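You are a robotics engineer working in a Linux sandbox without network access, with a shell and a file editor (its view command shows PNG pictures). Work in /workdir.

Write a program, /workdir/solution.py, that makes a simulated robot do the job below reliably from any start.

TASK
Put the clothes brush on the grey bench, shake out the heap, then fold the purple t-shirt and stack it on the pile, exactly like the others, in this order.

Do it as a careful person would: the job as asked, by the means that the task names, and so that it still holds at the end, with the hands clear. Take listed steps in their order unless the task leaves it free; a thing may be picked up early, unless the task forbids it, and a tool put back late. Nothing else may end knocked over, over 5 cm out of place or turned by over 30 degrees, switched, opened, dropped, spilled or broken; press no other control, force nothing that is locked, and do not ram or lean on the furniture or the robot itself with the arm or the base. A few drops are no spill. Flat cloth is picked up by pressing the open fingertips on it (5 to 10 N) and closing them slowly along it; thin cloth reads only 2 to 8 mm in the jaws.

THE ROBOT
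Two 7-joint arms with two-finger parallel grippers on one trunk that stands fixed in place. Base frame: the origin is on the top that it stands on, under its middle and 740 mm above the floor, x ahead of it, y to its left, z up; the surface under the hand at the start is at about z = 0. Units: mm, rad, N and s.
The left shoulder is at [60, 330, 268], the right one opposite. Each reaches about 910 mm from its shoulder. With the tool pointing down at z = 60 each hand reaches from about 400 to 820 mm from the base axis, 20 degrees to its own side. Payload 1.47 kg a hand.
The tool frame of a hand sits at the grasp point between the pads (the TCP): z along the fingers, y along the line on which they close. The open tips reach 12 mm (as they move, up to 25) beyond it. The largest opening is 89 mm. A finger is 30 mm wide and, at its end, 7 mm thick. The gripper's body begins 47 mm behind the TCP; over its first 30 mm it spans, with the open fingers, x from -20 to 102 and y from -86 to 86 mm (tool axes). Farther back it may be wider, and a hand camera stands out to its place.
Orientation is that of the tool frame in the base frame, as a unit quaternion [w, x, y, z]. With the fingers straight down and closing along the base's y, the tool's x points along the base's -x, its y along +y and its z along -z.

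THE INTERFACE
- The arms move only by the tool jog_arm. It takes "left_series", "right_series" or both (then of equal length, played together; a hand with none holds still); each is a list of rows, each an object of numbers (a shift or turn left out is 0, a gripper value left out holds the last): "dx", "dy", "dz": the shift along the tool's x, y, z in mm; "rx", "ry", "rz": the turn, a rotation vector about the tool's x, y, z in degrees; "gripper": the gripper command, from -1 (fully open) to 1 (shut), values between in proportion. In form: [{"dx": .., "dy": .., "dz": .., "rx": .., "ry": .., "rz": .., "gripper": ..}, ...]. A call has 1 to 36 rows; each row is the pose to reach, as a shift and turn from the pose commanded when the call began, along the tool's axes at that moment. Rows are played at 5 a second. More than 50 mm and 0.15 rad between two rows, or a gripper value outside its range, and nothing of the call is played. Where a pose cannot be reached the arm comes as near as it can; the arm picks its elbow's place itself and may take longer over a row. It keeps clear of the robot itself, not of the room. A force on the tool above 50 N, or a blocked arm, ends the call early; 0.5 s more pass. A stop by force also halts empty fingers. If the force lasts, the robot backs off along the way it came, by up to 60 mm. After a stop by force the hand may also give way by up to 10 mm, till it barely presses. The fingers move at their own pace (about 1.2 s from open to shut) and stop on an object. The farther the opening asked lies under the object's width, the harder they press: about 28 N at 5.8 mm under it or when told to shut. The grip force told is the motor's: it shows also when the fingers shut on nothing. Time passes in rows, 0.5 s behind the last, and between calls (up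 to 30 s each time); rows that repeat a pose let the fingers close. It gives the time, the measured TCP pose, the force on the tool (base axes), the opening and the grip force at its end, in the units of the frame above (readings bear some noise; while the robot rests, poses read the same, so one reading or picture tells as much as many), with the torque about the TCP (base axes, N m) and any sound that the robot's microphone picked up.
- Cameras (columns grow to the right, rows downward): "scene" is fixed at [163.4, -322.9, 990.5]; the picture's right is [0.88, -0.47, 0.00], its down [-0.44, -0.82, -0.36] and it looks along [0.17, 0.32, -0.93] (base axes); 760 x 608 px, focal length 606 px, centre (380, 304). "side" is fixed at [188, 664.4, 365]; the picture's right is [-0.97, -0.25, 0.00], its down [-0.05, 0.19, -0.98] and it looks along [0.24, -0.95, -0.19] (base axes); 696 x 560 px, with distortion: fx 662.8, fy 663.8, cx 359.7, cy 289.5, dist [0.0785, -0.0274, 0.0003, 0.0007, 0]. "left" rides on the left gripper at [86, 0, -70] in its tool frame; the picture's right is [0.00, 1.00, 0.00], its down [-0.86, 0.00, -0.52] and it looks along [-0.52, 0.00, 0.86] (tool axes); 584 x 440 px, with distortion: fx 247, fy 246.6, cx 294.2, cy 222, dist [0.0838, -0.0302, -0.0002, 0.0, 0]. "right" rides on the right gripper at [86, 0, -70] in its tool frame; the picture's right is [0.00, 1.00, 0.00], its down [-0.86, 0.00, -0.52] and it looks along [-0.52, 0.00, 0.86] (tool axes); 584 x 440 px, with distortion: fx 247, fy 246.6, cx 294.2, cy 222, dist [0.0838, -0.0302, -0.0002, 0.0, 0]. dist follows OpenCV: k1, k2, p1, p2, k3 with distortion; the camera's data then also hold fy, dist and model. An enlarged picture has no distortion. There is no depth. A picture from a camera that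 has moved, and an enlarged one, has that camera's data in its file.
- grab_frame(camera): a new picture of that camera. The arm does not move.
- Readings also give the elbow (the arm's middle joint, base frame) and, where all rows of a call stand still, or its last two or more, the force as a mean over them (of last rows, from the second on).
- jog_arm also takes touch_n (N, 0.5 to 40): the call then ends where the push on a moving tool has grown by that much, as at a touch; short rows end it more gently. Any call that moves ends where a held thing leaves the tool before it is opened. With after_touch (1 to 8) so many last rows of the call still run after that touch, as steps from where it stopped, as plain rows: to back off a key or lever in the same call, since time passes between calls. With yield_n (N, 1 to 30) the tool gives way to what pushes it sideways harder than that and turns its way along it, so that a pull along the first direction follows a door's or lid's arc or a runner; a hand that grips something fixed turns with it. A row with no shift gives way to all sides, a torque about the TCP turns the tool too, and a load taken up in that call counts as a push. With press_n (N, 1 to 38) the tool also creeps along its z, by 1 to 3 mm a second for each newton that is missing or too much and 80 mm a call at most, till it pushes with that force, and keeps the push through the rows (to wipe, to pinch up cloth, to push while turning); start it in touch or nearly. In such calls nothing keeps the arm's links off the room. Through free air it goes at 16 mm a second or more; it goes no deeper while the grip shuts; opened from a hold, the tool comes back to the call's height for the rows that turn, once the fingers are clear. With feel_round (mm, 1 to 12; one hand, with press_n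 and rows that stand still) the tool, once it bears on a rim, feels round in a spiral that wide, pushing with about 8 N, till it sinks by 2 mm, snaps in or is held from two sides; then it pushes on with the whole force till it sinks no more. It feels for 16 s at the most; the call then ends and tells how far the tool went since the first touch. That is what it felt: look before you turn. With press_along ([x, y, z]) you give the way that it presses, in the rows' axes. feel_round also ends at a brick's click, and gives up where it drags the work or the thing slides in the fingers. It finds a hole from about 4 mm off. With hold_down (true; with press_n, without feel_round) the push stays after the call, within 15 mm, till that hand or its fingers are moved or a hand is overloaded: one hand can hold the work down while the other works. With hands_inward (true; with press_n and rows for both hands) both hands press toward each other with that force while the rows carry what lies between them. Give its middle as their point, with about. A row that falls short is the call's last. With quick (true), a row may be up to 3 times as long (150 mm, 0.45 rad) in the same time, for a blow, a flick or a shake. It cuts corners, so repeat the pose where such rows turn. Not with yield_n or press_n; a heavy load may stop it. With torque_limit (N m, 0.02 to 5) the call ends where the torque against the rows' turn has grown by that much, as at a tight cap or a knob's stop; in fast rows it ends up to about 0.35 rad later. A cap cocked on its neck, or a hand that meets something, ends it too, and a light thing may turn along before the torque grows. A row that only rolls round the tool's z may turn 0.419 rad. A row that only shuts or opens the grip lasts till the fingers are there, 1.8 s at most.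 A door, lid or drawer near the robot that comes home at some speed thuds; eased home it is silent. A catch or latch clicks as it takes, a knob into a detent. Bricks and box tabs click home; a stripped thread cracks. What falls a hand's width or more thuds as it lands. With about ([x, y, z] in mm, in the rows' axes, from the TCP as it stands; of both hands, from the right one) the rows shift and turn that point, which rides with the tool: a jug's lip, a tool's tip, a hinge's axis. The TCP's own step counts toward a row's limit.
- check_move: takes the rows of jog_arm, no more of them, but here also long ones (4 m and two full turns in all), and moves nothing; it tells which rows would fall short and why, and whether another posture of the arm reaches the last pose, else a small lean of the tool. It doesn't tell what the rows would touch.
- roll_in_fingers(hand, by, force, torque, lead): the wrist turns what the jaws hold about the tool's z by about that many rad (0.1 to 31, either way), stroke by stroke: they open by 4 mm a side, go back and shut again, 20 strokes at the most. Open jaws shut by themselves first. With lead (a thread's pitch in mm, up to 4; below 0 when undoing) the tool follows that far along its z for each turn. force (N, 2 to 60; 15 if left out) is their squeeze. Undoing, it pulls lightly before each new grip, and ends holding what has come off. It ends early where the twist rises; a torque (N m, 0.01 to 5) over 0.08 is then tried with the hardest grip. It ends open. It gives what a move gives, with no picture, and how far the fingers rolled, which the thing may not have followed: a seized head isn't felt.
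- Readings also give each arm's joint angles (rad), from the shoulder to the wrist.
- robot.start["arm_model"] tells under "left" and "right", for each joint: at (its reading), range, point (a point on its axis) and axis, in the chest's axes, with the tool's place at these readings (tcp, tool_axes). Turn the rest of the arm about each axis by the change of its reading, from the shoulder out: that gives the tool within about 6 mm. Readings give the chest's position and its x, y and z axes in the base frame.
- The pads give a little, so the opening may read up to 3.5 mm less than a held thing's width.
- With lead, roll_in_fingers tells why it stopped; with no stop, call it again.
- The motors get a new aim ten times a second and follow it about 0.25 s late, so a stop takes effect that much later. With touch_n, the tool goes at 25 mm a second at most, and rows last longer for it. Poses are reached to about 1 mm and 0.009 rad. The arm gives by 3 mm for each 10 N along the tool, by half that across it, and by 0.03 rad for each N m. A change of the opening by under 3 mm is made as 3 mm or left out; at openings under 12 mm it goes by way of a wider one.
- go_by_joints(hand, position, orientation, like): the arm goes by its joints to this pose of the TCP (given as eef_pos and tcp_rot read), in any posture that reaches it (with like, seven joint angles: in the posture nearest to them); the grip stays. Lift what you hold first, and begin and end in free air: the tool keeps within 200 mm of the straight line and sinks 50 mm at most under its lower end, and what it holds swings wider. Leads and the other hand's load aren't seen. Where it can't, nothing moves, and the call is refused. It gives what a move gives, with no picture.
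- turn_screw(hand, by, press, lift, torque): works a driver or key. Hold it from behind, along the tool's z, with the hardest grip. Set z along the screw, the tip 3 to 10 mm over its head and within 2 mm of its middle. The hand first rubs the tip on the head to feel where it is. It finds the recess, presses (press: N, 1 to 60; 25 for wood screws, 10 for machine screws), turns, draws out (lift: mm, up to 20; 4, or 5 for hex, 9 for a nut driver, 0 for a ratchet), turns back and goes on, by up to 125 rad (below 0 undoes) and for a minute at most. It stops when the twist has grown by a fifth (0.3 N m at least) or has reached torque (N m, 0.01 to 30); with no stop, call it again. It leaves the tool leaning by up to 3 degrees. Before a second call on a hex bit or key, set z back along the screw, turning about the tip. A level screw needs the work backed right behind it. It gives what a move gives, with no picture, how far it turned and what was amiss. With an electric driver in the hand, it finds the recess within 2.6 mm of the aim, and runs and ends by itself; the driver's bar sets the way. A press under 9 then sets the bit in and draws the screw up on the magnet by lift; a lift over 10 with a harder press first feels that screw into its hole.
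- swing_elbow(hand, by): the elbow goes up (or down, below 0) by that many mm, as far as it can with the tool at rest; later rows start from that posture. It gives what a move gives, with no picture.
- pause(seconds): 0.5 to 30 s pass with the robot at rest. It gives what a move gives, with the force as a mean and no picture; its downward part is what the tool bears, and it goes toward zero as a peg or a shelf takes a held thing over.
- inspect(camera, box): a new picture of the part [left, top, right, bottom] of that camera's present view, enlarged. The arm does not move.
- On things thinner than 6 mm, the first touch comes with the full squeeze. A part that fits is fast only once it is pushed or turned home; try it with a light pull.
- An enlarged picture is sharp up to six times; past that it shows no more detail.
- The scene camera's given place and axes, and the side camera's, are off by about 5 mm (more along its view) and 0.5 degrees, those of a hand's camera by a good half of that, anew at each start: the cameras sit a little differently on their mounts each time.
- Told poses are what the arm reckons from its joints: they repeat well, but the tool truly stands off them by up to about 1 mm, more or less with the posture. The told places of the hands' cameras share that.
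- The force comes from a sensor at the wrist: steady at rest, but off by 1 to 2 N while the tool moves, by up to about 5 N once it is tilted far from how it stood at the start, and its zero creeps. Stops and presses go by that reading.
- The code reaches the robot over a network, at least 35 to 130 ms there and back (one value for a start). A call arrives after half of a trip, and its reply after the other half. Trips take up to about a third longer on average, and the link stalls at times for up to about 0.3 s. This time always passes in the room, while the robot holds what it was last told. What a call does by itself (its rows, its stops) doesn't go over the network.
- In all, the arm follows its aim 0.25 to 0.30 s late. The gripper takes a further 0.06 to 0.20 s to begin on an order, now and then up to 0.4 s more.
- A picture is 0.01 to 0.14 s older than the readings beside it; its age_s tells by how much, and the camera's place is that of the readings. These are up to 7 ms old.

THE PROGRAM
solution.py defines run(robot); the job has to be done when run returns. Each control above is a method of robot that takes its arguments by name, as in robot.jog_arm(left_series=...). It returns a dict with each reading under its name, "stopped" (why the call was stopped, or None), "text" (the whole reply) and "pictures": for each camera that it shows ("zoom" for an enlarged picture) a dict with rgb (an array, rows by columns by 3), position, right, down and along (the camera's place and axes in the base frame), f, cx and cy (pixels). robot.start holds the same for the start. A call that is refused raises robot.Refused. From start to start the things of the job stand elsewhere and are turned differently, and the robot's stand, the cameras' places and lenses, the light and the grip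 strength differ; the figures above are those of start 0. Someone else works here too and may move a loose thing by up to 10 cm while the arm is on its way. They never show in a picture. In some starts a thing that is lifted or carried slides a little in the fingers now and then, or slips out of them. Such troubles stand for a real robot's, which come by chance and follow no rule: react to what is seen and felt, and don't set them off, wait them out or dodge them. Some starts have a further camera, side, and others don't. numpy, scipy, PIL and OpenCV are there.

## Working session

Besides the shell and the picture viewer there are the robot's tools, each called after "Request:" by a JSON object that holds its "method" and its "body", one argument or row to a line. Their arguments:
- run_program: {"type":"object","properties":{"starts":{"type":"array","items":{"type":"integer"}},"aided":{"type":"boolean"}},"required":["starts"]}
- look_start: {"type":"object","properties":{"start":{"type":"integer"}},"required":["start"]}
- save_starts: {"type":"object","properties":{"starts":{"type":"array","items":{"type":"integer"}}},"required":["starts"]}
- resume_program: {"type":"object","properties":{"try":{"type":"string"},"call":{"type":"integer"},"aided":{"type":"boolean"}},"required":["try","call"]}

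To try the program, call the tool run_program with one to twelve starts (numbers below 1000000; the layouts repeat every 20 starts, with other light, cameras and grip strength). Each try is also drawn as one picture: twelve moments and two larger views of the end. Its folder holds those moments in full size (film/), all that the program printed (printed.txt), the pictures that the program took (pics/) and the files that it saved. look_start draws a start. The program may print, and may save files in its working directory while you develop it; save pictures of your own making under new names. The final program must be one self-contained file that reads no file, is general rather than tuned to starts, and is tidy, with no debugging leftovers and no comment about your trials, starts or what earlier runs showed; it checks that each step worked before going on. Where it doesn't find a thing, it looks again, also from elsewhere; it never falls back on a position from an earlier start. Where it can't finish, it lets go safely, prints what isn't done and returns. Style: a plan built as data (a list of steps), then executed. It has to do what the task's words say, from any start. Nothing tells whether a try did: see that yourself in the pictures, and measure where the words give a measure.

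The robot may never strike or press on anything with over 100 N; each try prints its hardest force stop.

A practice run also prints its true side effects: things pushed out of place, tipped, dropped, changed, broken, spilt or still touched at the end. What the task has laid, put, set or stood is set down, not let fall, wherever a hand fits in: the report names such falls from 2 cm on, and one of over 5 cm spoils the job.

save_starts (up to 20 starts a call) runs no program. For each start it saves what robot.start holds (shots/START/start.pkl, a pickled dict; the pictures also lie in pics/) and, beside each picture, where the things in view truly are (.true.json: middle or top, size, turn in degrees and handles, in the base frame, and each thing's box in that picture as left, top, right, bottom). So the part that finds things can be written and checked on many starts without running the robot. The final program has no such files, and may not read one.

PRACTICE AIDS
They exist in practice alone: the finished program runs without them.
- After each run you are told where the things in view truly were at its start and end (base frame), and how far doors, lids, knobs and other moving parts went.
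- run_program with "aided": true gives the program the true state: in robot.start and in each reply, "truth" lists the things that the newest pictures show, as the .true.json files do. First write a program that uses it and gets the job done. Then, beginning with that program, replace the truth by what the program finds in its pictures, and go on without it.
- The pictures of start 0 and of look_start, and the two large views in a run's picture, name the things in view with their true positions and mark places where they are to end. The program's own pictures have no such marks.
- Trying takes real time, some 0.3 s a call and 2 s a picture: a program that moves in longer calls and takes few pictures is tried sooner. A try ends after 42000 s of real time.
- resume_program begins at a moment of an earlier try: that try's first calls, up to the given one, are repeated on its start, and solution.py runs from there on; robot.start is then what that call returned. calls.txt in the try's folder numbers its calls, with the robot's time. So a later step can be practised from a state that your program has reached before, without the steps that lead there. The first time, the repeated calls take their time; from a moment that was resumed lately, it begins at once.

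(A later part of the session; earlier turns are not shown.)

```bash
cd /workdir; cat dev/p1.py
```

```text
"""Put the clothes brush on the bench, shake out the purple t-shirt, fold it and stack it on the pile.

All lengths are mm and all angles degrees, in the robot's base frame.
"""
import itertools
import math
from dataclasses import dataclass

import cv2
import numpy as np
from scipy.spatial import cKDTree
from scipy.spatial.transform import Rotation, Slerp


class Trouble(Exception):
    """A step did not work."""


# ---------------------------------------------------------------- plane geometry

def direction(angle):
    return np.array([math.cos(math.radians(angle)), math.sin(math.radians(angle))])


def bearing(vector):
    vector = np.asarray(vector)
    return np.degrees(np.arctan2(vector[..., 1], vector[..., 0]))


def length(vector):
    return np.linalg.norm(vector, axis=-1)


def wrap(angle, about=0.0, period=360.0):
    return about + (angle - about + period / 2) % period - period / 2


def turned(points, angle):
    c, s = direction(angle)
    return np.asarray(points) @ np.array([[c, s], [-s, c]])


@dataclass
class Box:
    """A rectangle seen from above; size[0] is measured along its angle."""
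    middle: np.ndarray
    size: tuple
    angle: float

    def at(self, along, across=0.0):
        return self.middle + turned([along, across], self.angle)

    def local(self, points):
        return turned(np.asarray(points) - self.middle, -self.angle)

    def corners(self):
        return np.array([self.at(a * self.size[0] / 2, b * self.size[1] / 2)
                         for a, b in ((1, 1), (1, -1), (-1, -1), (-1, 1))])

    def distance(self, points):
        """How far points lie outside the rectangle; below zero inside it."""
        beyond = np.abs(self.local(points)) - np.array(self.size) / 2
        return length(np.maximum(beyond, 0)) + np.minimum(beyond.max(axis=-1), 0)


# ---------------------------------------------------------------- the arms and the room
# A pose is [x, y, z, heading, lean, tilt, opening] of the point between the fingertips. The heading is
# the side on which the hand camera stands, so the jaws close across it. The lean tips the fingers
# away from the shoulder, which lengthens the reach and draws the camera back from the wall. The tilt
# tips them toward the heading, which draws the camera back from the other hand.

HANDS = ("left", "right")
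SIDE = {"left": 1, "right": -1}
SHOULDER = {hand: np.array([60.0, 330.0 * SIDE[hand], 268.0]) for hand in HANDS}
TIP = 22.0                      # fingertips beyond the TCP
WIDE_OPEN = 89.0
WRIST_BACK, WRIST_IN, WRIST_REACH = 269.0, 76.0, 632.0
ROLL_RANGE = 140.0              # heading to either side of the arm's own direction
HULL = np.array([               # balls around the hand: tool x, y, z from the fingertips, and radius
    [0, 0, -20, 18], [0, 58, -85, 30], [0, -58, -85, 30], [86, 0, -92, 27], [0, 0, -160, 52], [0, 0, -285, 62]])
FINGERS_DOWN = Rotation.from_euler("x", 180, degrees=True)
BENCH_SIZE = (780.0, 1380.0)
SHELF_DEPTH, SHELF_HEIGHT = 315.0, 690.0
FAST, STEADY, SLOW = 110.0, 48.0, 25.0      # mm a row
JAW_STEP = 11.0                             # mm of opening a row


def outward(hand, position):
    return bearing(np.asarray(position)[..., :2] - SHOULDER[hand][:2])


def orientation(hand, poses):
    out = outward(hand, poses)
    angles = np.stack([out, -poses[..., 4], poses[..., 3] - out], axis=-1)
    return Rotation.from_euler("ZYZ", angles, degrees=True) * FINGERS_DOWN * Rotation.from_rotvec(poses[..., 5:6] * [0, 1, 0], degrees=True)


def heading_along(hand, position, axis):
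    """Of the two headings along an axis, the one that rolls the wrist less."""
    return float(wrap(axis, outward(hand, position) + 10, 180))


@dataclass
class Room:
    """The edges of the bench. Walls stand behind it and to its right, and a shelf hangs over it."""
    near: float
    back: float
    right: float
    left: float

    def margin(self, hand, poses):
        """The least of what is left of the arm's reach and of the hand's distance from the room."""
        turns = orientation(hand, poses)
        arm = turns.inv().apply(poses[:, :3] - SHOULDER[hand])
        stretch = np.hypot(length(arm[:, :2]) - WRIST_IN, arm[:, 2] - WRIST_BACK)
        x, y, z = (poses[:, :3, None] + turns.as_matrix() @ HULL[:, :3].T).transpose(1, 0, 2)
        shelf = np.maximum(self.back - SHELF_DEPTH - x, SHELF_HEIGHT - z)
        clear = np.minimum.reduce([self.back - 8 - x, y - self.right - 8, shelf]) - HULL[:, 3]
        return np.minimum(WRIST_REACH - stretch, clear.min(axis=1))

    def lean(self, hand, poses):
        """For each pose the least lean that fits, its own at least, and the margin there."""
        poses = np.atleast_2d(np.asarray(poses, float))
        leans = np.arange(0.0, 91.0, 2.0)
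        trial = np.repeat(poses, len(leans), axis=0)
        trial[:, 4] = np.maximum(trial[:, 4], np.tile(leans, len(poses)))
        margin = self.margin(hand, trial).reshape(len(poses), -1)
        best = np.argmax(np.minimum(margin, 0), axis=1)
        return np.maximum(poses[:, 4], leans[best]), margin[np.arange(len(poses)), best]

    def strain(self, hand, place, heading, z=5.0):
        """How awkward it is to set both fingertips down at a place; infinite where they can't be."""
        lean, margin = (value[0] for value in self.lean(hand, [*place, z, heading, 0, 0]))
        roll = wrap(heading - outward(hand, place))
        slant = abs(lean * math.sin(math.radians(roll)))
        crowded = (length(place - SHOULDER[hand][:2]) < 180 or length(place) < 130
                   or min(length(place - SHOULDER[other][:2]) for other in HANDS) < 160)
        if margin < 0 or crowded or lean > 44 or slant > 9 or abs(roll) > ROLL_RANGE:
            return math.inf
        return lean + 2 * slant


def changed(values, names, change):
    """A copy of a vector with the named entries of a waypoint put in."""
    values = values.copy()
    for name, index in names.items():
        if name in change:
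            values[index] = change[name]
    return values


class Arms:
    """Moves the hands through waypoints. A waypoint is a dict of the values that change."""
    POSE = {"place": slice(0, 2), "z": 2, "heading": 3, "lean": 4, "tilt": 5, "opening": 6}
    BAR = {"place": slice(0, 2), "z": slice(2, 4), "angle": 4, "width": 5, "opening": 6}

    def __init__(self, robot):
        self.robot = robot
        self.now = robot.start
        self.room = None
        self.opening = dict.fromkeys(HANDS, WIDE_OPEN)
        self.tilt = dict.fromkeys(HANDS, 0.0)
        self.holding = set()

    def tcp(self, hand):
        w, x, y, z = self.now[hand + "_tcp_rot"]
        return np.array(self.now[hand + "_eef_pos"], float), Rotation.from_quat([x, y, z, w])

    def gap(self, hand):
        return self.now[hand + "_finger_gap"]

    def pose(self, hand):
        position, turn = self.tcp(hand)
        tip = position + turn.apply([0, 0, TIP])
        turn = turn * Rotation.from_euler("y", -self.tilt[hand], degrees=True)
        fingers, out = turn.apply([0, 0, 1]), outward(hand, tip)
        lean = math.degrees(math.atan2(fingers[:2] @ direction(out), -fingers[2]))
        upright = Rotation.from_euler("YZ", [lean, -out], degrees=True) * turn
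        return np.array([*tip, out + bearing(upright.apply([1, 0, 0])), lean, self.tilt[hand], self.opening[hand]])

    def bar(self):
        """Both hands as the ends of a bar: middle, both heights, angle from right to left, width, opening."""
        left, right = self.pose("left"), self.pose("right")
        span = left[:3] - right[:3]
        return np.array([*(left[:2] + right[:2]) / 2, left[2], right[2], wrap(bearing(span), 90), length(span), left[6]])

    def unwind(self, hand, pose):
        """Go to a pose with the elbow up and the wrist in the middle of its range."""
        pose = np.array(pose, float)
        turn = orientation(hand, pose)
        self.now = self.robot.go_by_joints(
            hand=hand, position=(pose[:3] - turn.apply([0, 0, TIP])).tolist(),
            orientation=np.roll(turn.as_quat(), 1).tolist(), like=[0, -0.2, 0, 1.9, 0, 1.4, 0])

    def move(self, paths, speed=FAST, **options):
        """Play a list of waypoints for each hand named in paths."""
        here = {hand: self.pose(hand) for hand in paths}
        legs = []
        for step in itertools.zip_longest(*paths.values(), fillvalue={}):
            goal = {hand: changed(here[hand], self.POSE, {"lean": 0, **change}) for hand, change in zip(paths, step)}
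            for hand, pose in goal.items():
                pose[3] = wrap(pose[3], outward(hand, pose))
            legs.append(({hand: np.linspace(here[hand], goal[hand], 24) for hand in paths},
                         min(change.get("speed", speed) for change in step)))
            here = goal
        return self.play(legs, **options)

    def carry(self, path, speed=STEADY, **options):
        """Play waypoints of the bar between the hands; the hands turn with it."""
        first = here = self.bar()
        start = {hand: self.pose(hand) for hand in HANDS}
        legs = []
        for change in path:
            goal = changed(here, self.BAR, change)
            bars = np.linspace(here, goal, 24)
            level = np.sqrt(np.maximum(bars[:, 5] ** 2 - (bars[:, 2] - bars[:, 3]) ** 2, 1))
            half = np.array([direction(angle) for angle in bars[:, 4]]) * level[:, None] / 2
            leg = {}
            for index, hand in enumerate(HANDS):
                place = bars[:, :2] + SIDE[hand] * half
                out = outward(hand, place)
                heading = np.clip(start[hand][3] + bars[:, 4] - first[4], out - ROLL_RANGE, out + ROLL_RANGE)
                lean = np.linspace(0 if legs else start[hand][4], 0, len(bars))
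                leg[hand] = np.column_stack([place, bars[:, 2 + index], heading, lean, np.full(len(bars), self.tilt[hand]), bars[:, 6]])
            legs.append((leg, change.get("speed", speed)))
            here = goal
        return self.play(legs, **options)

    def rows(self, legs):
        """Cut legs, each a dense run of poses with a speed, into rows of TCP position, turn and opening."""
        last = {hand: (*self.tcp(hand), self.opening[hand]) for hand in legs[0][0]}
        rows = []
        for leg, speed in legs:
            tracks, cost = {}, 1e-4
            for hand, poses in leg.items():
                poses = poses.copy()
                poses[:, 4] = self.room.lean(hand, poses)[0]
                turns = Rotation.concatenate([last[hand][1], orientation(hand, poses[1:])])
                positions = np.vstack([last[hand][0], poses[1:, :3] - turns[1:].apply([0, 0, TIP])])
                swing = (turns[:-1].inv() * turns[1:]).magnitude() / (0.3 if speed > STEADY else 0.135)
                cost = np.maximum(cost, np.maximum(length(np.diff(positions, axis=0)) / speed, swing))
                tracks[hand] = positions, turns, last[hand][2], poses[-1, 6]
            spent = np.concatenate([[0], np.cumsum(cost)])
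            count = math.ceil(max(spent[-1], *(abs(goal - start) / JAW_STEP - 0.5 for *_, start, goal in tracks.values())))
            for number, mark in enumerate(np.linspace(0, spent[-1], count + 1)[1:], 1):
                for hand, (positions, turns, start, goal) in tracks.items():
                    done = JAW_STEP * (number + 0.5) >= abs(goal - start)
                    last[hand] = (np.array([np.interp(mark, spent, axis) for axis in positions.T]), Slerp(spent, turns)(mark),
                                  goal if done else start + math.copysign(JAW_STEP * (number + 0.2), goal - start))
                rows.append(dict(last))
        return rows

    def send(self, rows, options):
        series = {}
        for hand in rows[0]:
            origin, turn = self.tcp(hand)
            series[hand + "_series"] = [
                dict(zip(("dx", "dy", "dz", "rx", "ry", "rz", "gripper"),
                         map(float, [*turn.inv().apply(position - origin), *(turn.inv() * goal).as_rotvec(degrees=True),
                                     1 - 2 * opening / WIDE_OPEN])))
                for position, goal, opening in (row[hand] for row in rows)]
        self.now = self.robot.jog_arm(**series, **options)

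    def play(self, legs, **options):
        """Run the legs and check the outcome. Returns whether a wanted touch ended them early."""
        rows = self.rows(legs)
        if max(speed for _, speed in legs) > STEADY:
            options["quick"] = True
        goal = rows[-1]
        for hand, (_, _, opening) in goal.items():
            self.opening[hand], self.tilt[hand] = opening, legs[-1][0][hand][-1, 5]
            if opening > 0:
                self.holding.discard(hand)
        restarts = 3
        while rows:
            batch, rows = rows[:36], rows[36:]
            self.send(batch, options)
            if any(self.gap(hand) < 0.8 for hand in self.holding):
                raise Trouble("what was held slipped out of the fingers")
            why = self.now["stopped"]
            if why and "left the tool" in why and restarts:
                restarts -= 1
                if "press_n" not in options:
                    away = [sum(length(row[hand][0] - self.tcp(hand)[0]) for hand in row) for row in batch]
                    rows = batch[int(np.argmin(away)):] + rows
            elif why and "touch_n" in options:
                return True
            elif why:
                raise Trouble(f"the arm was stopped: {why}")
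        if "press_n" not in options and any(length(goal[hand][0] - self.tcp(hand)[0]) > 20 for hand in goal):
            raise Trouble("a hand did not get to its place")
        return False
```

```bash
cd /workdir; cat dev/p2.py
```

```text
# ---------------------------------------------------------------- seeing
# The hand cameras' pictures are laid onto a level plane: row and column of that map are x and y.

CELL = 2.5
MAP_ORIGIN = np.array([-200.0, -1100.0])
MAP = np.stack(np.meshgrid(np.arange(MAP_ORIGIN[0], 850, CELL), np.arange(MAP_ORIGIN[1], 950, CELL), indexing="ij"), -1)
COLOURS = {                     # log(red / green) and log(blue / green), less those of the bench
    "bench": (0.01, -0.01), "shirt": (0.13, 0.48), "pile": (0.39, 0.22), "tray": (-0.38, 0.29),
    "board": (0.24, -0.39), "brush": (0.36, -0.32), "rag": (0.75, -1.05)}
FINGER_IN_PICTURE = np.array([  # one open finger and half the gripper, in focal lengths from the middle
    [0.55, 0.14], [0.37, 0.14], [0.32, 0.40], [0.48, 0.74], [0.0, 0.74], [0.0, 1.0], [1.3, 1.0], [1.25, 0.84], [0.93, 0.55]])


def disc(diameter):
    size = 2 * round(diameter / CELL / 2) + 1
    return cv2.getStructuringElement(cv2.MORPH_ELLIPSE, (size, size))


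def opened(mask, diameter):
    return cv2.morphologyEx(mask.astype(np.uint8), cv2.MORPH_OPEN, disc(diameter)) > 0


def closed(mask, diameter):
    return cv2.morphologyEx(mask.astype(np.uint8), cv2.MORPH_CLOSE, disc(diameter)) > 0


def grown(mask, by):
    return cv2.dilate(mask.astype(np.uint8), disc(2 * by)) > 0


def area(mask):
    return np.count_nonzero(mask) * CELL ** 2


def to_cells(points):
    """Places as the (column, row) pairs that OpenCV draws with."""
    return np.round((np.asarray(points) - MAP_ORIGIN) / CELL)[..., ::-1].astype(np.int32)


def value_at(layer, points):
    cells = np.clip(to_cells(points), 0, [layer.shape[1] - 1, layer.shape[0] - 1])
    return layer[cells[..., 1], cells[..., 0]]


def filled(outline):
    return cv2.fillPoly(np.zeros(MAP.shape[:2], np.uint8), [to_cells(outline)], 1) > 0


def outlines(mask):
    """The outer outlines of a mask's patches, the largest first."""
    found, _ = cv2.findContours(mask.astype(np.uint8), cv2.RETR_EXTERNAL, cv2.CHAIN_APPROX_NONE)
    return [MAP_ORIGIN + CELL * line[:, 0, ::-1] for line in sorted(found, key=cv2.contourArea, reverse=True)]


def box_round(points, near_angle=None):
    """The rectangle that fits an outline best, along its longer side or the side nearest a given angle."""
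    def spread(angle):
        local = turned(points, -angle)
        low, high = np.percentile(local, [4, 96], axis=0)
        return np.minimum(np.abs(np.minimum(local - low, high - local).min(axis=1)), 12).mean(), angle, low, high
    _, angle, low, high = min((spread(angle) for angle in np.arange(-45, 45, 0.5)), key=lambda fit: fit[0])
    middle, size = turned((low + high) / 2, angle), high - low
    crosswise = size[1] > size[0] if near_angle is None else abs(wrap(angle - near_angle, 0, 180)) > 45
    if crosswise:
        angle, size = angle + 90, size[::-1]
    return Box(middle, tuple(size), wrap(angle, near_angle or 0.0, 180))


def project(picture, points):
    """The pixels of points in a picture, and their place in focal lengths from its middle."""
    offset = (points - picture["position"]).astype(np.float32)
    depth = np.maximum(offset @ np.float32(picture["along"]), 1)
    x, y = offset @ np.float32(picture["right"]) / depth, offset @ np.float32(picture["down"]) / depth
    k1, k2 = picture.get("dist", (0, 0))[:2]
    square = np.minimum(x * x + y * y, 2.6)
    scale = 1 + k1 * square + k2 * square * square
    return (np.float32(picture["cx"] + picture["f"] * scale * x),
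            np.float32(picture["cy"] + picture.get("fy", picture["f"]) * scale * y))


class View:
    """Hand camera pictures seen from above, as if everything lay at one height."""

    def __init__(self, pictures, z):
        points = np.dstack([MAP, np.full(MAP.shape[:2], z)])
        layers, weights = [], []
        for picture in pictures:
            u, v = project(picture, points)
            colour = np.log(cv2.GaussianBlur(picture["rgb"].astype(np.float32), (0, 0), 0.7) + 2)
            layer = cv2.remap(colour, u, v, cv2.INTER_LINEAR)
            free = cv2.remap(self.unmasked(picture), u, v, cv2.INTER_NEAREST) > 0
            free &= ~self.behind(picture.get("links", ()), np.asarray(picture["position"]), z)
            weight = free / length(points - picture["position"])
            layers.append(layer - self.bench_colour(layer[weight > 0.8 * weight.max()]))
            weights.append(weight)
        best = np.argmax(weights, axis=0)
        colour = np.take_along_axis(np.array(layers), best[None, :, :, None], axis=0)[0]
        self.seen = np.max(weights, axis=0) > 0
        self.light = colour[..., 1]
        self.tint = colour[..., [0, 2]] - colour[..., [1]]
        self.kind = np.argmin([self.unlike(np.float32(tint)) for tint in COLOURS.values()], axis=0)

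    def unlike(self, tint):
        """The distance from a colour, which a camera may show somewhat paler or stronger."""
        strength = np.clip(self.tint @ tint / (tint @ tint), 0.8, 1.3)
        return length(self.tint - strength[..., None] * tint)

    @staticmethod
    def unmasked(picture):
        free = np.ones(picture["rgb"].shape[:2], np.uint8)
        for side in (1, -1):
            corners = FINGER_IN_PICTURE * [side, 1] * picture["f"] + [picture["cx"], picture["cy"]]
            cv2.fillPoly(free, [corners.astype(np.int32)], 0)
        return free

    @staticmethod
    def behind(links, eye, z):
        """Where the arms' links, given as points along them, hide the plane."""
        hidden = np.zeros(MAP.shape[:2], np.uint8)
        for point in links:
            if point[2] < eye[2] - 60:
                scale = (eye[2] - z) / (eye[2] - point[2])
                centre = eye[:2] + scale * (point[:2] - eye[:2])
                cv2.circle(hidden, to_cells(centre).tolist(), round(55 * scale / CELL), 1, -1)
        return hidden > 0

    @staticmethod
    def bench_colour(samples):
        """The bench is the commonest grey among the brighter samples."""
        samples = samples[samples[:, 1] > np.percentile(samples[:, 1], 25)][::5]
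        tint = samples[:, [0, 2]] - samples[:, [1]]
        grey = np.array([0.02, -0.08])
        for radius in (0.22, 0.14, 0.08):
            distance = length(tint - grey)
            near = distance <= max(radius, np.percentile(distance, 3))
            grey = np.median(tint[near], axis=0)
        return np.median(samples[near, 1]) + np.float32([grey[0], 0, grey[1]])

    def mask(self, colour, room=None):
        mask = self.seen & (self.kind == list(COLOURS).index(colour))
        if room:
            mask &= (MAP[..., 0] < room.back + 15) & (MAP[..., 1] > room.right) & (MAP[..., 1] < room.left + 40)
            mask &= MAP[..., 0] > room.near - 40
        return mask


def find_room(view):
    """The bench ends in a dark seam at the back wall, and in a change of colour at either side."""
    x, y = MAP[:, 0, 0], MAP[0, :, 1]
    ahead = np.abs(y) < 330
    rows = np.nonzero((x > 560) & (view.seen[:, ahead].mean(axis=1) > 0.7))[0]
    back = x[rows[np.argmin([np.median(view.light[row, ahead & view.seen[row]]) for row in rows])]] - 10
    band = (x > back - 260) & (x < back - 40)
    layers = cv2.GaussianBlur(np.dstack([view.light, view.tint]), (0, 0), 1.5)
    slope = (np.gradient(layers, axis=1) * ~grown(~view.seen, 12)[..., None])[band].mean(axis=0)
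    edge = length(slope) * (np.abs(y - 20) > 250)
    trials = np.arange(-400, 250, CELL)
    score = sum(np.interp(trials + side * BENCH_SIZE[1] / 2, y, edge, 0, 0) for side in (1, -1))
    middle = trials[np.argmax(score)]
    return Room(back - BENCH_SIZE[0], back, middle - BENCH_SIZE[1] / 2, middle + BENCH_SIZE[1] / 2)


def find_box(view, room, colour, size, tolerance):
    """The patch of a colour whose rectangle is most like the given size, or None."""
    mask = opened(closed(view.mask(colour, room), 8), min(28, size[1] / 2))
    boxes = []
    for line in outlines(mask)[:4]:
        if len(line) * CELL > size[0]:
            boxes.append(box_round(line[~value_at(grown(~view.seen, 6), line)] if len(line) > 200 else line))
    best = min(boxes, key=lambda box: np.abs(np.subtract(box.size, size)).max(), default=None)
    return best if best and np.abs(np.subtract(best.size, size)).max() < tolerance else None


def patch_middle(view, room, colour, otherwise):
    patches = outlines(opened(view.mask(colour, room), 20))
    return (patches[0].min(axis=0) + patches[0].max(axis=0)) / 2 if patches else otherwise
```

```bash
cd /workdir; cat dev/p3.py
```

```text
# ---------------------------------------------------------------- the shirt
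# Places on the shirt are (down from the back of the neck, out from its middle line).

HALF_PATTERN = np.array([(-5, 0), (-17, 72), (2, 90), (44, 203), (154, 367), (276, 285), (255, 243), (652, 240)], float)
PATTERN = np.vstack([HALF_PATTERN, HALF_PATTERN[:0:-1] * [1, -1]])
LANDMARKS = {                   # where to pinch, the way into the cloth there, and how far off a hold may be
    "hem": ((623, 211), -135, 85), "shoulder": ((66, 190), -22, 85), "sleeve": ((170, 332), -78, 110)}
FOLD_ENDS = np.array([(46.0, 140.0), (626.0, 140.0)])       # a side fold's ends: shoulder and hem
PRINT = Box(np.array([208.0, 0.0]), (120.0, 220.0), 0.0)
STEP = 8.0                      # between the points of an outline


def along_outline(line, smooth=0.0):
    """Even points along a closed line, and their outward normals."""
    ring = np.vstack([line, line[:1]])
    run = np.concatenate([[0], np.cumsum(length(np.diff(ring, axis=0)))])
    marks = np.arange(0, run[-1], STEP)

    def at(shift):
        return np.column_stack([np.interp(marks + shift, run, axis, period=run[-1]) for axis in ring.T])
    tangent = at(5 + smooth) - at(-5 - smooth)
    winding = np.sign(cv2.contourArea(line.astype(np.float32), True))
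    return at(0), turned(tangent / np.maximum(length(tangent), 1e-6)[:, None], -90 * winding)


def depth_map(mask):
    """The distance from a mask's edge: above zero inside it, below zero outside."""
    inside, outside = (cv2.distanceTransform(part.astype(np.uint8), cv2.DIST_L2, 5) for part in (mask, ~mask))
    return CELL * (inside - outside)


SEAM, SEAM_NORMALS = along_outline(PATTERN)
PATTERN_DEPTH = depth_map(filled(PATTERN))
FABRIC = MAP[::8, ::8][PATTERN_DEPTH[::8, ::8] > 0]
FABRIC_CELL = (8 * CELL) ** 2


@dataclass
class Placement:
    """Where the flat pattern lies; sign is -1 for a part that lies turned over."""
    origin: np.ndarray
    angle: float
    sign: int = 1

    def turn(self, vectors):
        return turned(np.asarray(vectors) * [1, self.sign], self.angle)

    def place(self, points):
        return self.origin + self.turn(points)

    def on_shirt(self, places):
        return turned(np.asarray(places) - self.origin, -self.angle) * [1, self.sign]


@dataclass
class Hold:
    """How the shirt was last laid: the ends of the held line, as it would lie with no slack."""
    ends: np.ndarray
    trail: np.ndarray           # from that line toward the rest of the shirt
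    slack: float                # how far short of that line the hands let go

    def depth(self, places):
        return (np.asarray(places) - self.ends[0]) @ self.trail

    def mirrored(self, places):
        return places - 2 * self.depth(places)[..., None] * self.trail

    def flap(self, main):
        """The placement of what hung on the other side of the line."""
        return Placement(self.mirrored(main.origin), 2 * bearing(self.trail) + 180 - main.angle, -main.sign)


class Shirt:
    """The shirt as a view shows it."""

    def __init__(self, view, room):
        lines = outlines(closed(opened(view.mask("shirt", room), 6), 12))
        if not lines or area(filled(lines[0])) < 6000:
            raise Trouble("the purple t-shirt is not in sight")
        self.view = view
        self.mask = filled(lines[0])
        self.depth = depth_map(self.mask)
        self.points = MAP[::2, ::2][self.mask[::2, ::2]]
        edge, normals = along_outline(lines[0], smooth=4)
        true_edge = ~value_at(grown(~view.seen, 10), edge)
        self.hidden = STEP * np.count_nonzero(~true_edge)
        self.edge, self.normals = edge[true_edge], normals[true_edge]
        self.tree = cKDTree(np.hstack([self.edge, 25 * self.normals]))
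        self.print = self.printed()

    def tip(self, toward):
        """The farthest point in a direction, the way into the cloth from there, and the area around it."""
        reach = self.points @ toward
        tip = self.points[reach > reach.max() - 4].mean(axis=0)
        near = self.points[length(self.points - tip) < 60]
        return tip, bearing(near.mean(axis=0) - tip), len(near) * (2 * CELL) ** 2

    def inside(self, place, depth):
        """The point nearest to a place that lies so deep within the outline."""
        deep = self.points[value_at(self.depth, self.points) >= min(depth, self.depth.max() - 5)]
        return deep[np.argmin(length(deep - place))]

    def folded(self, near_angle):
        """The rectangle round the folded shirt, along the line midway between its sides."""
        box = box_round(self.edge, near_angle)
        local, outward_across = box.local(self.edge), self.normals @ direction(box.angle + 90)
        sides = [local[(side * outward_across > 0.85) & (side * local[:, 1] > box.size[1] / 4)] for side in (1, -1)]
        if min(map(len, sides)) < 12:
            raise Trouble("the folded shirt has no straight sides")
        angle = box.angle + math.degrees(np.mean([np.polyfit(*side.T, 1)[0] for side in sides]))
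        low, high = np.percentile(turned(self.edge, -angle), [1, 99], axis=0)
        return Box(turned((low + high) / 2, angle), tuple(high - low), angle)

    def printed(self):
        """The places of the dark print, which is on the front."""
        light = cv2.GaussianBlur(self.view.light, (0, 0), 1.0)
        around = cv2.morphologyEx(np.where(self.mask, light, -9).astype(np.float32), cv2.MORPH_CLOSE, disc(70))
        blue = cv2.GaussianBlur(self.view.tint[..., 1], (0, 0), 1.5)
        dark = (around - light > 0.27) & (blue < 0.85 * np.median(blue[self.mask]))
        return MAP[opened(dark & (self.depth > 5) & self.view.seen, 18)]

    def gaps(self, placement):
        """How far each point of the pattern's edge is from a like piece of outline, and from which."""
        return self.tree.query(np.hstack([placement.place(SEAM), 25 * placement.turn(SEAM_NORMALS)]))

    def settle(self, placement, weights, scales=(30, 22, 16, 12, 10, 10)):
        """Draw the weighted part of the pattern's edge onto the outline."""
        for scale in scales:
            gap, index = self.gaps(placement)
            weight = weights * np.exp(-(gap / scale) ** 2 / 2)
            points, normals = placement.place(SEAM), self.normals[index]
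            centre = np.average(points, axis=0, weights=weights + 1e-9)
            slopes = np.column_stack([normals, (turned(points - centre, 90) * normals).sum(axis=1) / 200])
            errors = ((self.edge[index] - points) * normals).sum(axis=1)
            shift = np.linalg.solve((slopes.T * weight) @ slopes + np.eye(3), (slopes.T * weight) @ errors)
            angle = math.degrees(shift[2] / 200)
            placement = Placement(centre + shift[:2] + turned(placement.origin - centre, angle),
                                  placement.angle + angle, placement.sign)
        return placement

    def guesses(self, count=48):
        """Placements for which many pieces of the outline vote."""
        found = []
        for angle in range(0, 360, 4):
            outer, inner = np.nonzero(self.normals @ turned(SEAM_NORMALS, angle).T > 0.96)
            origins = self.edge[outer] - turned(SEAM, angle)[inner]
            votes, xs, ys = np.histogram2d(*origins.T, bins=[np.arange(-400, 1200, 12), np.arange(-1200, 1400, 12)])
            votes = cv2.GaussianBlur(votes, (0, 0), 1.0)
            rows, columns = np.nonzero(votes == cv2.dilate(votes, np.ones((7, 7))))
            for peak in np.argsort(-votes[rows, columns])[:4]:
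                found.append((votes[rows[peak], columns[peak]], Placement(np.array([xs[rows[peak]], ys[columns[peak]]]) + 6.0, angle)))
        chosen = []
        for _, guess in sorted(found, key=lambda item: -item[0]):
            if len(chosen) < count and all(length(guess.place(FOLD_ENDS) - other.place(FOLD_ENDS)).max() > 60 for other in chosen):
                chosen.append(guess)
        return chosen


class Fit:
    """The pattern, folded along the line by which it was held, laid over the shirt's outline."""

    def __init__(self, shirt, hold, guess):
        self.shirt, self.hold = shirt, hold
        self.main = shirt.settle(guess, self.flat(guess))
        self.flap = shirt.settle(hold.flap(self.main), self.flat(hold.flap(self.main)), scales=(25, 18, 12, 10))
        self.main, self.flap = sorted((self.main, self.flap), key=lambda part: -np.sum(hold.depth(part.place(FABRIC)) > 0))
        self.held = self.main.on_shirt(hold.ends)
        matched = np.zeros(len(shirt.edge))
        missing, covered = 0.0, np.zeros(len(shirt.points[::16]), bool)
        for part in (self.main, self.flap):
            gap, index = shirt.gaps(part)
            np.maximum.at(matched, index, self.flat(part) * np.exp(-(gap / 9) ** 2 / 2))
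            fabric = part.place(FABRIC)
            fabric = fabric[(hold.depth(fabric) > hold.slack + 30) & value_at(shirt.view.seen, fabric)]
            missing += np.clip(-value_at(shirt.depth, fabric) / 25, 0, 1).sum() * FABRIC_CELL
            covered |= value_at(PATTERN_DEPTH, part.on_shirt(shirt.points[::16])) > -12
        extra = np.count_nonzero(~covered & (hold.depth(shirt.points[::16]) > 2 * hold.slack + 30)) * FABRIC_CELL
        inset = value_at(PATTERN_DEPTH, self.held)
        astray = np.maximum(np.abs(inset - 20) - 35, 0).sum()
        misprinted = np.all([PRINT.distance(part.on_shirt(shirt.print)) > 25 for part in (self.main, self.flap)], axis=0)
        misprinted &= hold.depth(shirt.print) > 2 * hold.slack + 30
        self.score = STEP * matched.sum() - (missing / 2 + extra) / 80 - 3 * astray - area(misprinted) / 10

    @classmethod
    def best(cls, shirt, hold):
        return max((cls(shirt, hold, guess) for guess in shirt.guesses()), key=lambda fit: fit.score)

    def flat(self, part):
        """Which points of the pattern's edge lie clear of the held line in this part."""
        return (self.hold.depth(part.place(SEAM)) > self.hold.slack + 15).astype(float)

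    def locate(self, point, spread=130):
        """The placement around a point of the shirt, if the outline bears it out there."""
        part = self.main if self.hold.depth(self.main.place(point)) > 0 else self.flap
        away = length(SEAM - point)
        local = self.shirt.settle(part, self.flat(part) * np.exp(-(away / spread) ** 2 / 2))
        borne_out = np.mean(self.shirt.gaps(local)[0][away < 80] < 15) > 0.55
        return local if borne_out and value_at(self.shirt.depth, local.place(point)) > 10 else None

    def spots(self):
        """The landmarks that can be pinched: (name, side) -> place, way into the cloth, and doubt."""
        spots = {}
        for (name, (point, inward, tolerance)), side in itertools.product(LANDMARKS.items(), (1, -1)):
            point = np.multiply(point, [1, side])
            off = length(self.held - point)
            if off.min() < tolerance:
                end = self.hold.ends[np.argmin(off)] + self.hold.slack * self.hold.trail
                place = self.shirt.inside(end, 16)
                near = self.shirt.points[length(self.shirt.points - place) < 70]
                spots[name, side] = place, bearing(near.mean(axis=0) - place), off.min() / 100
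            elif local := self.locate(point):
                other = self.flap if local.sign == self.main.sign else self.main
                overlap = value_at(PATTERN_DEPTH, other.on_shirt(local.place(point))) > -10
                spots[name, side] = local.place(point), bearing(local.turn(direction(inward * side))), 1.0 * overlap
        return spots

    def free_side(self):
        """The side of the shirt away from the held line, if that line runs down the other side."""
        side = -np.sign(self.held[:, 1].mean())
        lengthwise = abs(self.hold.trail @ direction(self.main.angle)) < 0.4
        return side if lengthwise and -side * self.held[:, 1].mean() > 90 else None

    def fold_ends(self):
        """The shoulder and hem ends of the free side's fold line, if the shirt lies spread."""
        if not self.free_side():
            return None
        points = FOLD_ENDS * [1, self.free_side()]
        parts = [self.locate(point, spread=170) for point in points]
        if not all(parts):
            return None
        ends = np.array([part.place(point) for part, point in zip(parts, points)])
        return ends if -45 < length(ends[1] - ends[0]) - length(points[1] - points[0]) < 30 else None

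    def face_up(self):
        return area(PRINT.distance(self.main.on_shirt(self.shirt.print)) < 20) > 450
```

```bash
cd /workdir; sed -n 1,290p dev/p4.py
```

```text
# ---------------------------------------------------------------- the job

BRUSH_SIZE, BRUSH_HEIGHT = (122.0, 42.0), 30.0
TRAY_SIZE, TRAY_HEIGHT = (310.0, 230.0), 50.0
PILE_SEEN, PILE_HEIGHT = (340.0, 276.0), 44.0       # the pile's top, short of the collar's points
PACKET = (366.0, 284.0)                             # the folded shirt
PACKET_HEIGHT = 24.0
PINCH_OPENING = 60.0
PLEAT = 20.0                    # a fold comes to lie so far beyond the fingertips that laid it
INSET = [80.0, 50.0]
HANG_X = 235.0                  # the shirt hangs clear of the arms' feet here


class Job:
    def __init__(self, robot):
        self.robot = robot
        self.arms = Arms(robot)
        self.room = self.pile = self.lane = None
        self.tray_home = self.tray_grip = None
        self.tray_parked = False
        self.hold = self.fit = self.seen = self.strip = self.packet = None
        self.packet_floor = 0.0

    # ------------------------------------------------------------ looking

    def picture(self, hand):
        """A picture by a hand's camera, with points along the links that may stand in its way."""
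        reply = self.robot.grab_frame(camera=hand)
        links = []
        for arm in HANDS:
            position, turn = self.arms.tcp(arm)
            joints = [SHOULDER[arm] * [1, 1, 0], SHOULDER[arm], self.arms.now[arm + "_elbow"], position - turn.apply([0, 0, 247])]
            for start, end in itertools.pairwise(joints + [position] * (arm != hand)):
                links += list(np.linspace(start, end, 8))
        return {**reply["pictures"][hand], "links": links}

    def look(self, places, z=340.0, heading=None):
        """Pictures from above a place for each hand named."""
        paths = {}
        for hand, place in places.items():
            facing = outward(hand, place) if heading is None else heading
            offset = place - 84 * direction(facing) - SHOULDER[hand][:2]
            place = SHOULDER[hand][:2] + np.clip(length(offset) + 34, 200, 700) * direction(bearing(offset))
            paths[hand] = [{"z": max(self.arms.pose(hand)[2], min(z, 200))},
                           {"place": place, "z": z, "heading": facing, "lean": 22, "tilt": 0, "opening": WIDE_OPEN}]
        self.arms.move(paths)
        return [self.picture(hand) for hand in places]

    def rest(self, *hands):
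        """Move hands up and aside, out of the other one's way."""
        places = {"left": np.array([270.0, 590.0]), "right": np.array([300.0, max(-560.0, self.room.right + 160)])}
        self.arms.move({hand: [{"z": max(self.arms.pose(hand)[2], 250)},
                               {"place": places[hand], "z": 310, "heading": outward(hand, places[hand]), "tilt": 0, "opening": WIDE_OPEN}]
                        for hand in hands})

    def nearer_hand(self, place):
        return "left" if place[1] > 0 else "right"

    def find(self, what, hand, near, size, heights, tolerance=28):
        """Find a thing by its colour and size, from above a place and else from around it."""
        for shift in ((0, 0), (20, 20), (-70, 70), (70, -70), (0, 150)):
            pictures = self.look({hand: near + shift})
            for top, lies_there in heights:
                view = View(pictures, top - 2)
                box = find_box(view, self.room, what, size, tolerance)
                if box and lies_there(box.middle):
                    return box, top
            near = patch_middle(view, self.room, what, near) if size[1] > 100 else near
        raise Trouble(f"the {what} is not in sight")

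    def on_pile(self, place):
        return self.pile.distance(place) < 0

    def see_shirt(self, z=5.0):
        """Look over the whole lane with both hands; once more from elsewhere if a part was hidden."""
        middle, pictures = np.array([self.room.back - 220, sum(self.lane) / 2]), []
        for shift, apart in ((0, 190), (-130, 260)):
            pictures += self.look({hand: middle + [shift, SIDE[hand] * apart] for hand in HANDS}, heading=0)
            shirt = Shirt(View(pictures, z), self.room)
            if shirt.hidden < 150:
                break
        return shirt

    def survey(self):
        for hand in sorted(HANDS, key=lambda hand: -SIDE[hand] * self.arms.pose(hand)[1]):
            self.arms.unwind(hand, [425, 20 + 350 * SIDE[hand], 360, 0, 24, 0])
        view = View([self.picture(hand) for hand in HANDS], 0.0)
        self.room = self.arms.room = find_room(view)
        ends = {"pile": self.room.right + 350, "tray": self.room.left - 200}
        rough = {what: patch_middle(view, self.room, what, np.array([self.room.back - 350, y])) for what, y in ends.items()}
        self.rest("left")
        top, _ = self.find("pile", "right", rough["pile"], PILE_SEEN, [(PILE_HEIGHT, lambda _: True)])
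        self.pile = Box(top.at(8), PACKET, top.angle)
        self.tray_home = Box(rough["tray"], TRAY_SIZE, 0.0)
        self.lane = (self.pile.corners()[:, 1].max() + 10, self.room.left - 5)

    # ------------------------------------------------------------ the brush and the tray

    def grasp(self, hand, place, heading, z, opening, width):
        """Take a rigid thing from above."""
        self.arms.move({hand: [{"place": place, "z": max(z + 130, 220), "heading": heading, "opening": opening},
                               {"z": z + 45, "speed": STEADY}]}, speed=STEADY)
        if not self.arms.move({hand: [{"z": z}]}, speed=5, touch_n=6):
            self.arms.move({hand: [{"opening": 0}, {}, {}]}, speed=SLOW)
            if width[0] < self.arms.gap(hand) < width[1]:
                self.arms.holding.add(hand)
                return
        self.arms.move({hand: [{"opening": opening}, {}, {"z": z + 120}]}, speed=STEADY)
        raise Trouble("the fingers did not close on the thing")

    def set_down(self, hand, z, opening):
        """Lower what the hand holds till it stands, at about z, and let go."""
        self.arms.move({hand: [{"z": min(z + 18, self.arms.pose(hand)[2])}]}, speed=SLOW)
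        self.arms.move({hand: [{"z": max(z - 20, 3)}]}, speed=3, touch_n=2)
        self.arms.move({hand: [{"opening": opening}, {}, {}, {"z": z + 110}]}, speed=SLOW)

    def find_brush(self, near):
        return self.find("brush", "right", near, BRUSH_SIZE,
                         [(PILE_HEIGHT + BRUSH_HEIGHT, self.on_pile), (BRUSH_HEIGHT, lambda _: True)], tolerance=22)

    def free_place(self):
        """A clear place for the brush, right of the pile, and its heading there."""
        view = View(self.look({"right": np.array([self.room.back - 230, max(self.pile.middle[1] - 230, self.room.right + 140)])}), 0.0)
        bare = opened(view.mask("bench", self.room), 6)
        clearance = depth_map(closed(bare, 10) & (MAP[..., 0] < self.room.back) & (self.pile.distance(MAP) > 20))
        options = []
        for x, y, axis in itertools.product(np.arange(250, self.room.back - 90, 15),
                                            np.arange(self.room.right + 60, self.pile.middle[1] - 120, 15), (0, 45, 90, 135)):
            place = np.array([x, y])
            room = value_at(clearance, place + np.outer([-45, 0, 45], direction(axis))).min()
            options.append((min(room, 75) - self.pile.distance(place) / 10, room, place, heading_along("right", place, axis)))
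        for _, room, place, heading in sorted(options, key=lambda option: -option[0]):
            if room > 40 and self.room.strain("right", place, heading) == 0:
                return place, heading
        raise Trouble("the bench has no free place for the brush")

    def put_brush_on_bench(self):
        place, heading = self.free_place()
        brush, top = self.find_brush(self.pile.at(0, 70))
        z = top - BRUSH_HEIGHT + 6
        self.grasp("right", brush.middle, heading_along("right", brush.middle, brush.angle), z, 80, (26, 50))
        self.arms.move({"right": [{"z": PILE_HEIGHT + 24}, {"place": place, "heading": heading}]}, speed=SLOW)
        self.set_down("right", 6, 66)
        brush, top = self.find_brush(place)
        if top > BRUSH_HEIGHT or brush.middle[1] > self.pile.middle[1] or self.pile.distance(brush.corners()).min() < 5:
            raise Trouble("the brush does not lie clear of the pile")

    def move_tray(self, tray, floor, goal, goal_floor, height):
        """Carry the tray by the middle of a long wall."""
        options = []
        for hand, side, turn in itertools.product(HANDS, (1, -1), (0, 180)):
            spots = [(box.at(0, side * (TRAY_SIZE[1] / 2 - 4)), box.angle + turn) for box in (tray, goal)]
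            options.append((sum(self.room.strain(hand, *spot, z=60) for spot in spots) - SIDE[hand] * side + turn / 90, hand, spots))
        strain, hand, (source, target) = min(options, key=lambda option: option[0])
        if strain == math.inf:
            raise Trouble("no hand reaches the tray")
        self.rest(*(other for other in HANDS if other != hand))
        self.grasp(hand, *source, floor + 16, 45, (0.8, 8))
        self.arms.move({hand: [{"z": height, "speed": SLOW}, {"place": target[0], "heading": target[1]}]}, speed=40)
        self.set_down(hand, goal_floor + 16, 45)

    def find_tray(self, near):
        hand = self.nearer_hand(near)
        self.rest(*(other for other in HANDS if other != hand))
        return self.find("tray", hand, near, TRAY_SIZE, [(PILE_HEIGHT + TRAY_HEIGHT, self.on_pile), (TRAY_HEIGHT, lambda _: True)])

    def park_tray(self):
        """The shirt needs the tray's place too, so the tray waits on the pile."""
        if self.tray_parked:
            return
        self.tray_home, _ = self.find_tray(self.tray_home.middle)
        parking = Box(self.pile.at(0, -15), TRAY_SIZE, self.pile.angle)
        self.move_tray(self.tray_home, 0.0, parking, PILE_HEIGHT, 230)
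        self.tray_parked = True

    def return_tray(self):
        near = self.pile.middle
        for _ in range(3):
            tray, top = self.find_tray(near)
            if length(tray.middle - self.tray_home.middle) < 20 and abs(tray.angle - self.tray_home.angle) < 10:
                self.tray_parked = False
                return
            self.move_tray(tray, top - TRAY_HEIGHT, self.tray_home, 0.0, 110)
            near = self.tray_home.middle
        raise Trouble("the tray is not back in its place")

    # ------------------------------------------------------------ handling cloth

    def easiest(self, hand, place, axis, freedom=90):
        """The strain and heading of the best pinch at a place, with the jaws closing about across an axis."""
        options = []
        for off in sorted(range(-freedom, freedom + 1, 15), key=abs):
            heading = heading_along(hand, place, axis + off)
            options.append((self.room.strain(hand, place, heading) + abs(off) / 3, heading))
        return min(options)

    def pinch(self, spots, top=5.0):
        """Press the open fingertips on the cloth and close them along it. spots: hand -> (place, heading)."""
        if any(self.room.strain(hand, *spot) == math.inf for hand, spot in spots.items()):
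            raise Trouble("the place to pinch is out of reach")
        approach = {}
        for hand, (place, heading) in spots.items():
            facing = any(0 < length(other - place) < min(200, 2 * (other - place) @ direction(heading)) for other, _ in spots.values())
            approach[hand] = [{"place": place, "z": top + 90, "heading": heading, "tilt": 28 * facing, "opening": PINCH_OPENING},
                              {"z": top + 4, "speed": 35}]
        for force in (6, 9):
            self.arms.move(approach)
            self.arms.move({hand: [{}, {"opening": 0}, {}] for hand in approach}, speed=STEADY, press_n=force)
            self.arms.holding |= {hand for hand in approach if self.arms.gap(hand) > 1.2}
            approach = {hand: [{"z": top + 20}, {"opening": PINCH_OPENING}, {"z": top, "speed": SLOW}]
                        for hand in approach if hand not in self.arms.holding}
            if not approach:
                return
        raise Trouble("the fingers caught no cloth")

    def lay(self, start, end, slope_from, low, width=None):
        """Let what hangs from the bar come down at 45 degrees between two places, and let go of it."""
        run = length(end - start)
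        slope = min(run, np.mean(slope_from) - low)
        width = width or self.arms.bar()[5]
        self.arms.carry([{"place": start, "z": slope_from},
                         {"place": start + (end - start) * slope / run, "z": np.mean(slope_from) - slope},
                         {"place": end, "z": low, "width": width, "speed": SLOW}, {},
                         {"opening": 36}, {}, {"z": low + 90}])

    def note_hold(self, middle, width, trail, slack=0.0):
        trail = np.array([trail, 0.0])
        self.hold = Hold(middle - slack * trail + np.outer([1, -1], [0, width / 2]), trail, slack)

    def nearest_x(self, ys, heading, spare=0.0):
        """The least x at which both hands work at ease, at the given y of each."""
        for x in np.arange(205.0, 300.0, 5.0):
            if all(self.room.strain(hand, np.array([x - spare, y]), heading) < math.inf for hand, y in zip(HANDS, ys)):
                return x
        return HANG_X

    # ------------------------------------------------------------ shaking out

    def pinch_edge(self, angles):
        """Take the shirt by the most pointed bit of its edge, in one of some directions. Returns whether it is a corner."""
        shirt = self.see_shirt(z=10)
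        options = []
        for angle in angles:
            tip, inward, bulk = shirt.tip(direction(angle))
            place = tip + 28 * direction(inward)
            strain, heading = self.easiest("left", place, inward)
            options.append((bulk / 100 + strain / 2, angle, place, heading, bulk))
        _, _, place, heading, bulk = min(options)
        self.rest("right")
        self.pinch({"left": (place, heading)}, top=10)
        return bulk < 3600 and area(shirt.mask) > 110000

    def shake_and_trail(self, high, low):
        """Shake the shirt in the left hand, and lower it along the bench, so that its lowest end lies apart."""
        start = np.array([min(270.0, self.room.back - 410), max(self.lane[0] + 110, -150.0)])
        end = np.array([370.0, min(start[1] + high - low, self.room.left - 150)])
        half_way = np.array([start[0], (start[1] + end[1]) / 2])
        up, down = {"z": high}, {"z": high - 110}
        self.arms.move({"left": [{"place": start + [20, 60], "z": 500, "heading": outward("left", start)}, {"place": start, **up},
                                 down, down, up, up, down, down, up, up, up, {"z": high - 40, "speed": 55},
                                 {"place": half_way, "z": (high + low) / 2 - 30, "speed": 55},
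                                 {"place": end, "z": low, "heading": outward("left", end), "speed": 55}]})
        return start, end

    def pinch_tail(self, start, end):
        """Take the end of the trailed shirt with the right hand, if it hung at full length."""
        view = View(self.look({"right": start + 0.3 * (end - start)}, z=280, heading=0), 6.0)
        if area(opened(view.mask("shirt", self.room), 20)) < 15000:
            return False
        tip, inward, _ = Shirt(view, self.room).tip(direction(bearing(start - end)))
        place = tip + 26 * direction(inward)
        strain, heading = self.easiest("right", place, inward)
        if length(place - end) < 0.6 * length(start - end) or strain == math.inf:
            return False
        self.pinch({"right": (place, heading)}, top=8)
        return True

    def shake_out(self):
        """The lowest point of a hanging shirt is a corner, so end with a corner in each hand."""
        by_corner = self.pinch_edge(range(-180, 180, 15))
        for _ in range(4):
            start, end = self.shake_and_trail(*((840, 300) if by_corner else (740, 160)))
            if by_corner and self.pinch_tail(start, end):
                return self.stretch_and_lay(540, 470)
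            self.arms.move({"left": [{"place": end + [110, 20], "z": 40}, {"opening": 60}, {}, {"z": 200}]}, speed=70)
            self.pinch_edge(bearing(start - end) + np.array([-15, 0, 15]))
            by_corner = True
        raise Trouble("the shirt does not hang loose")
```

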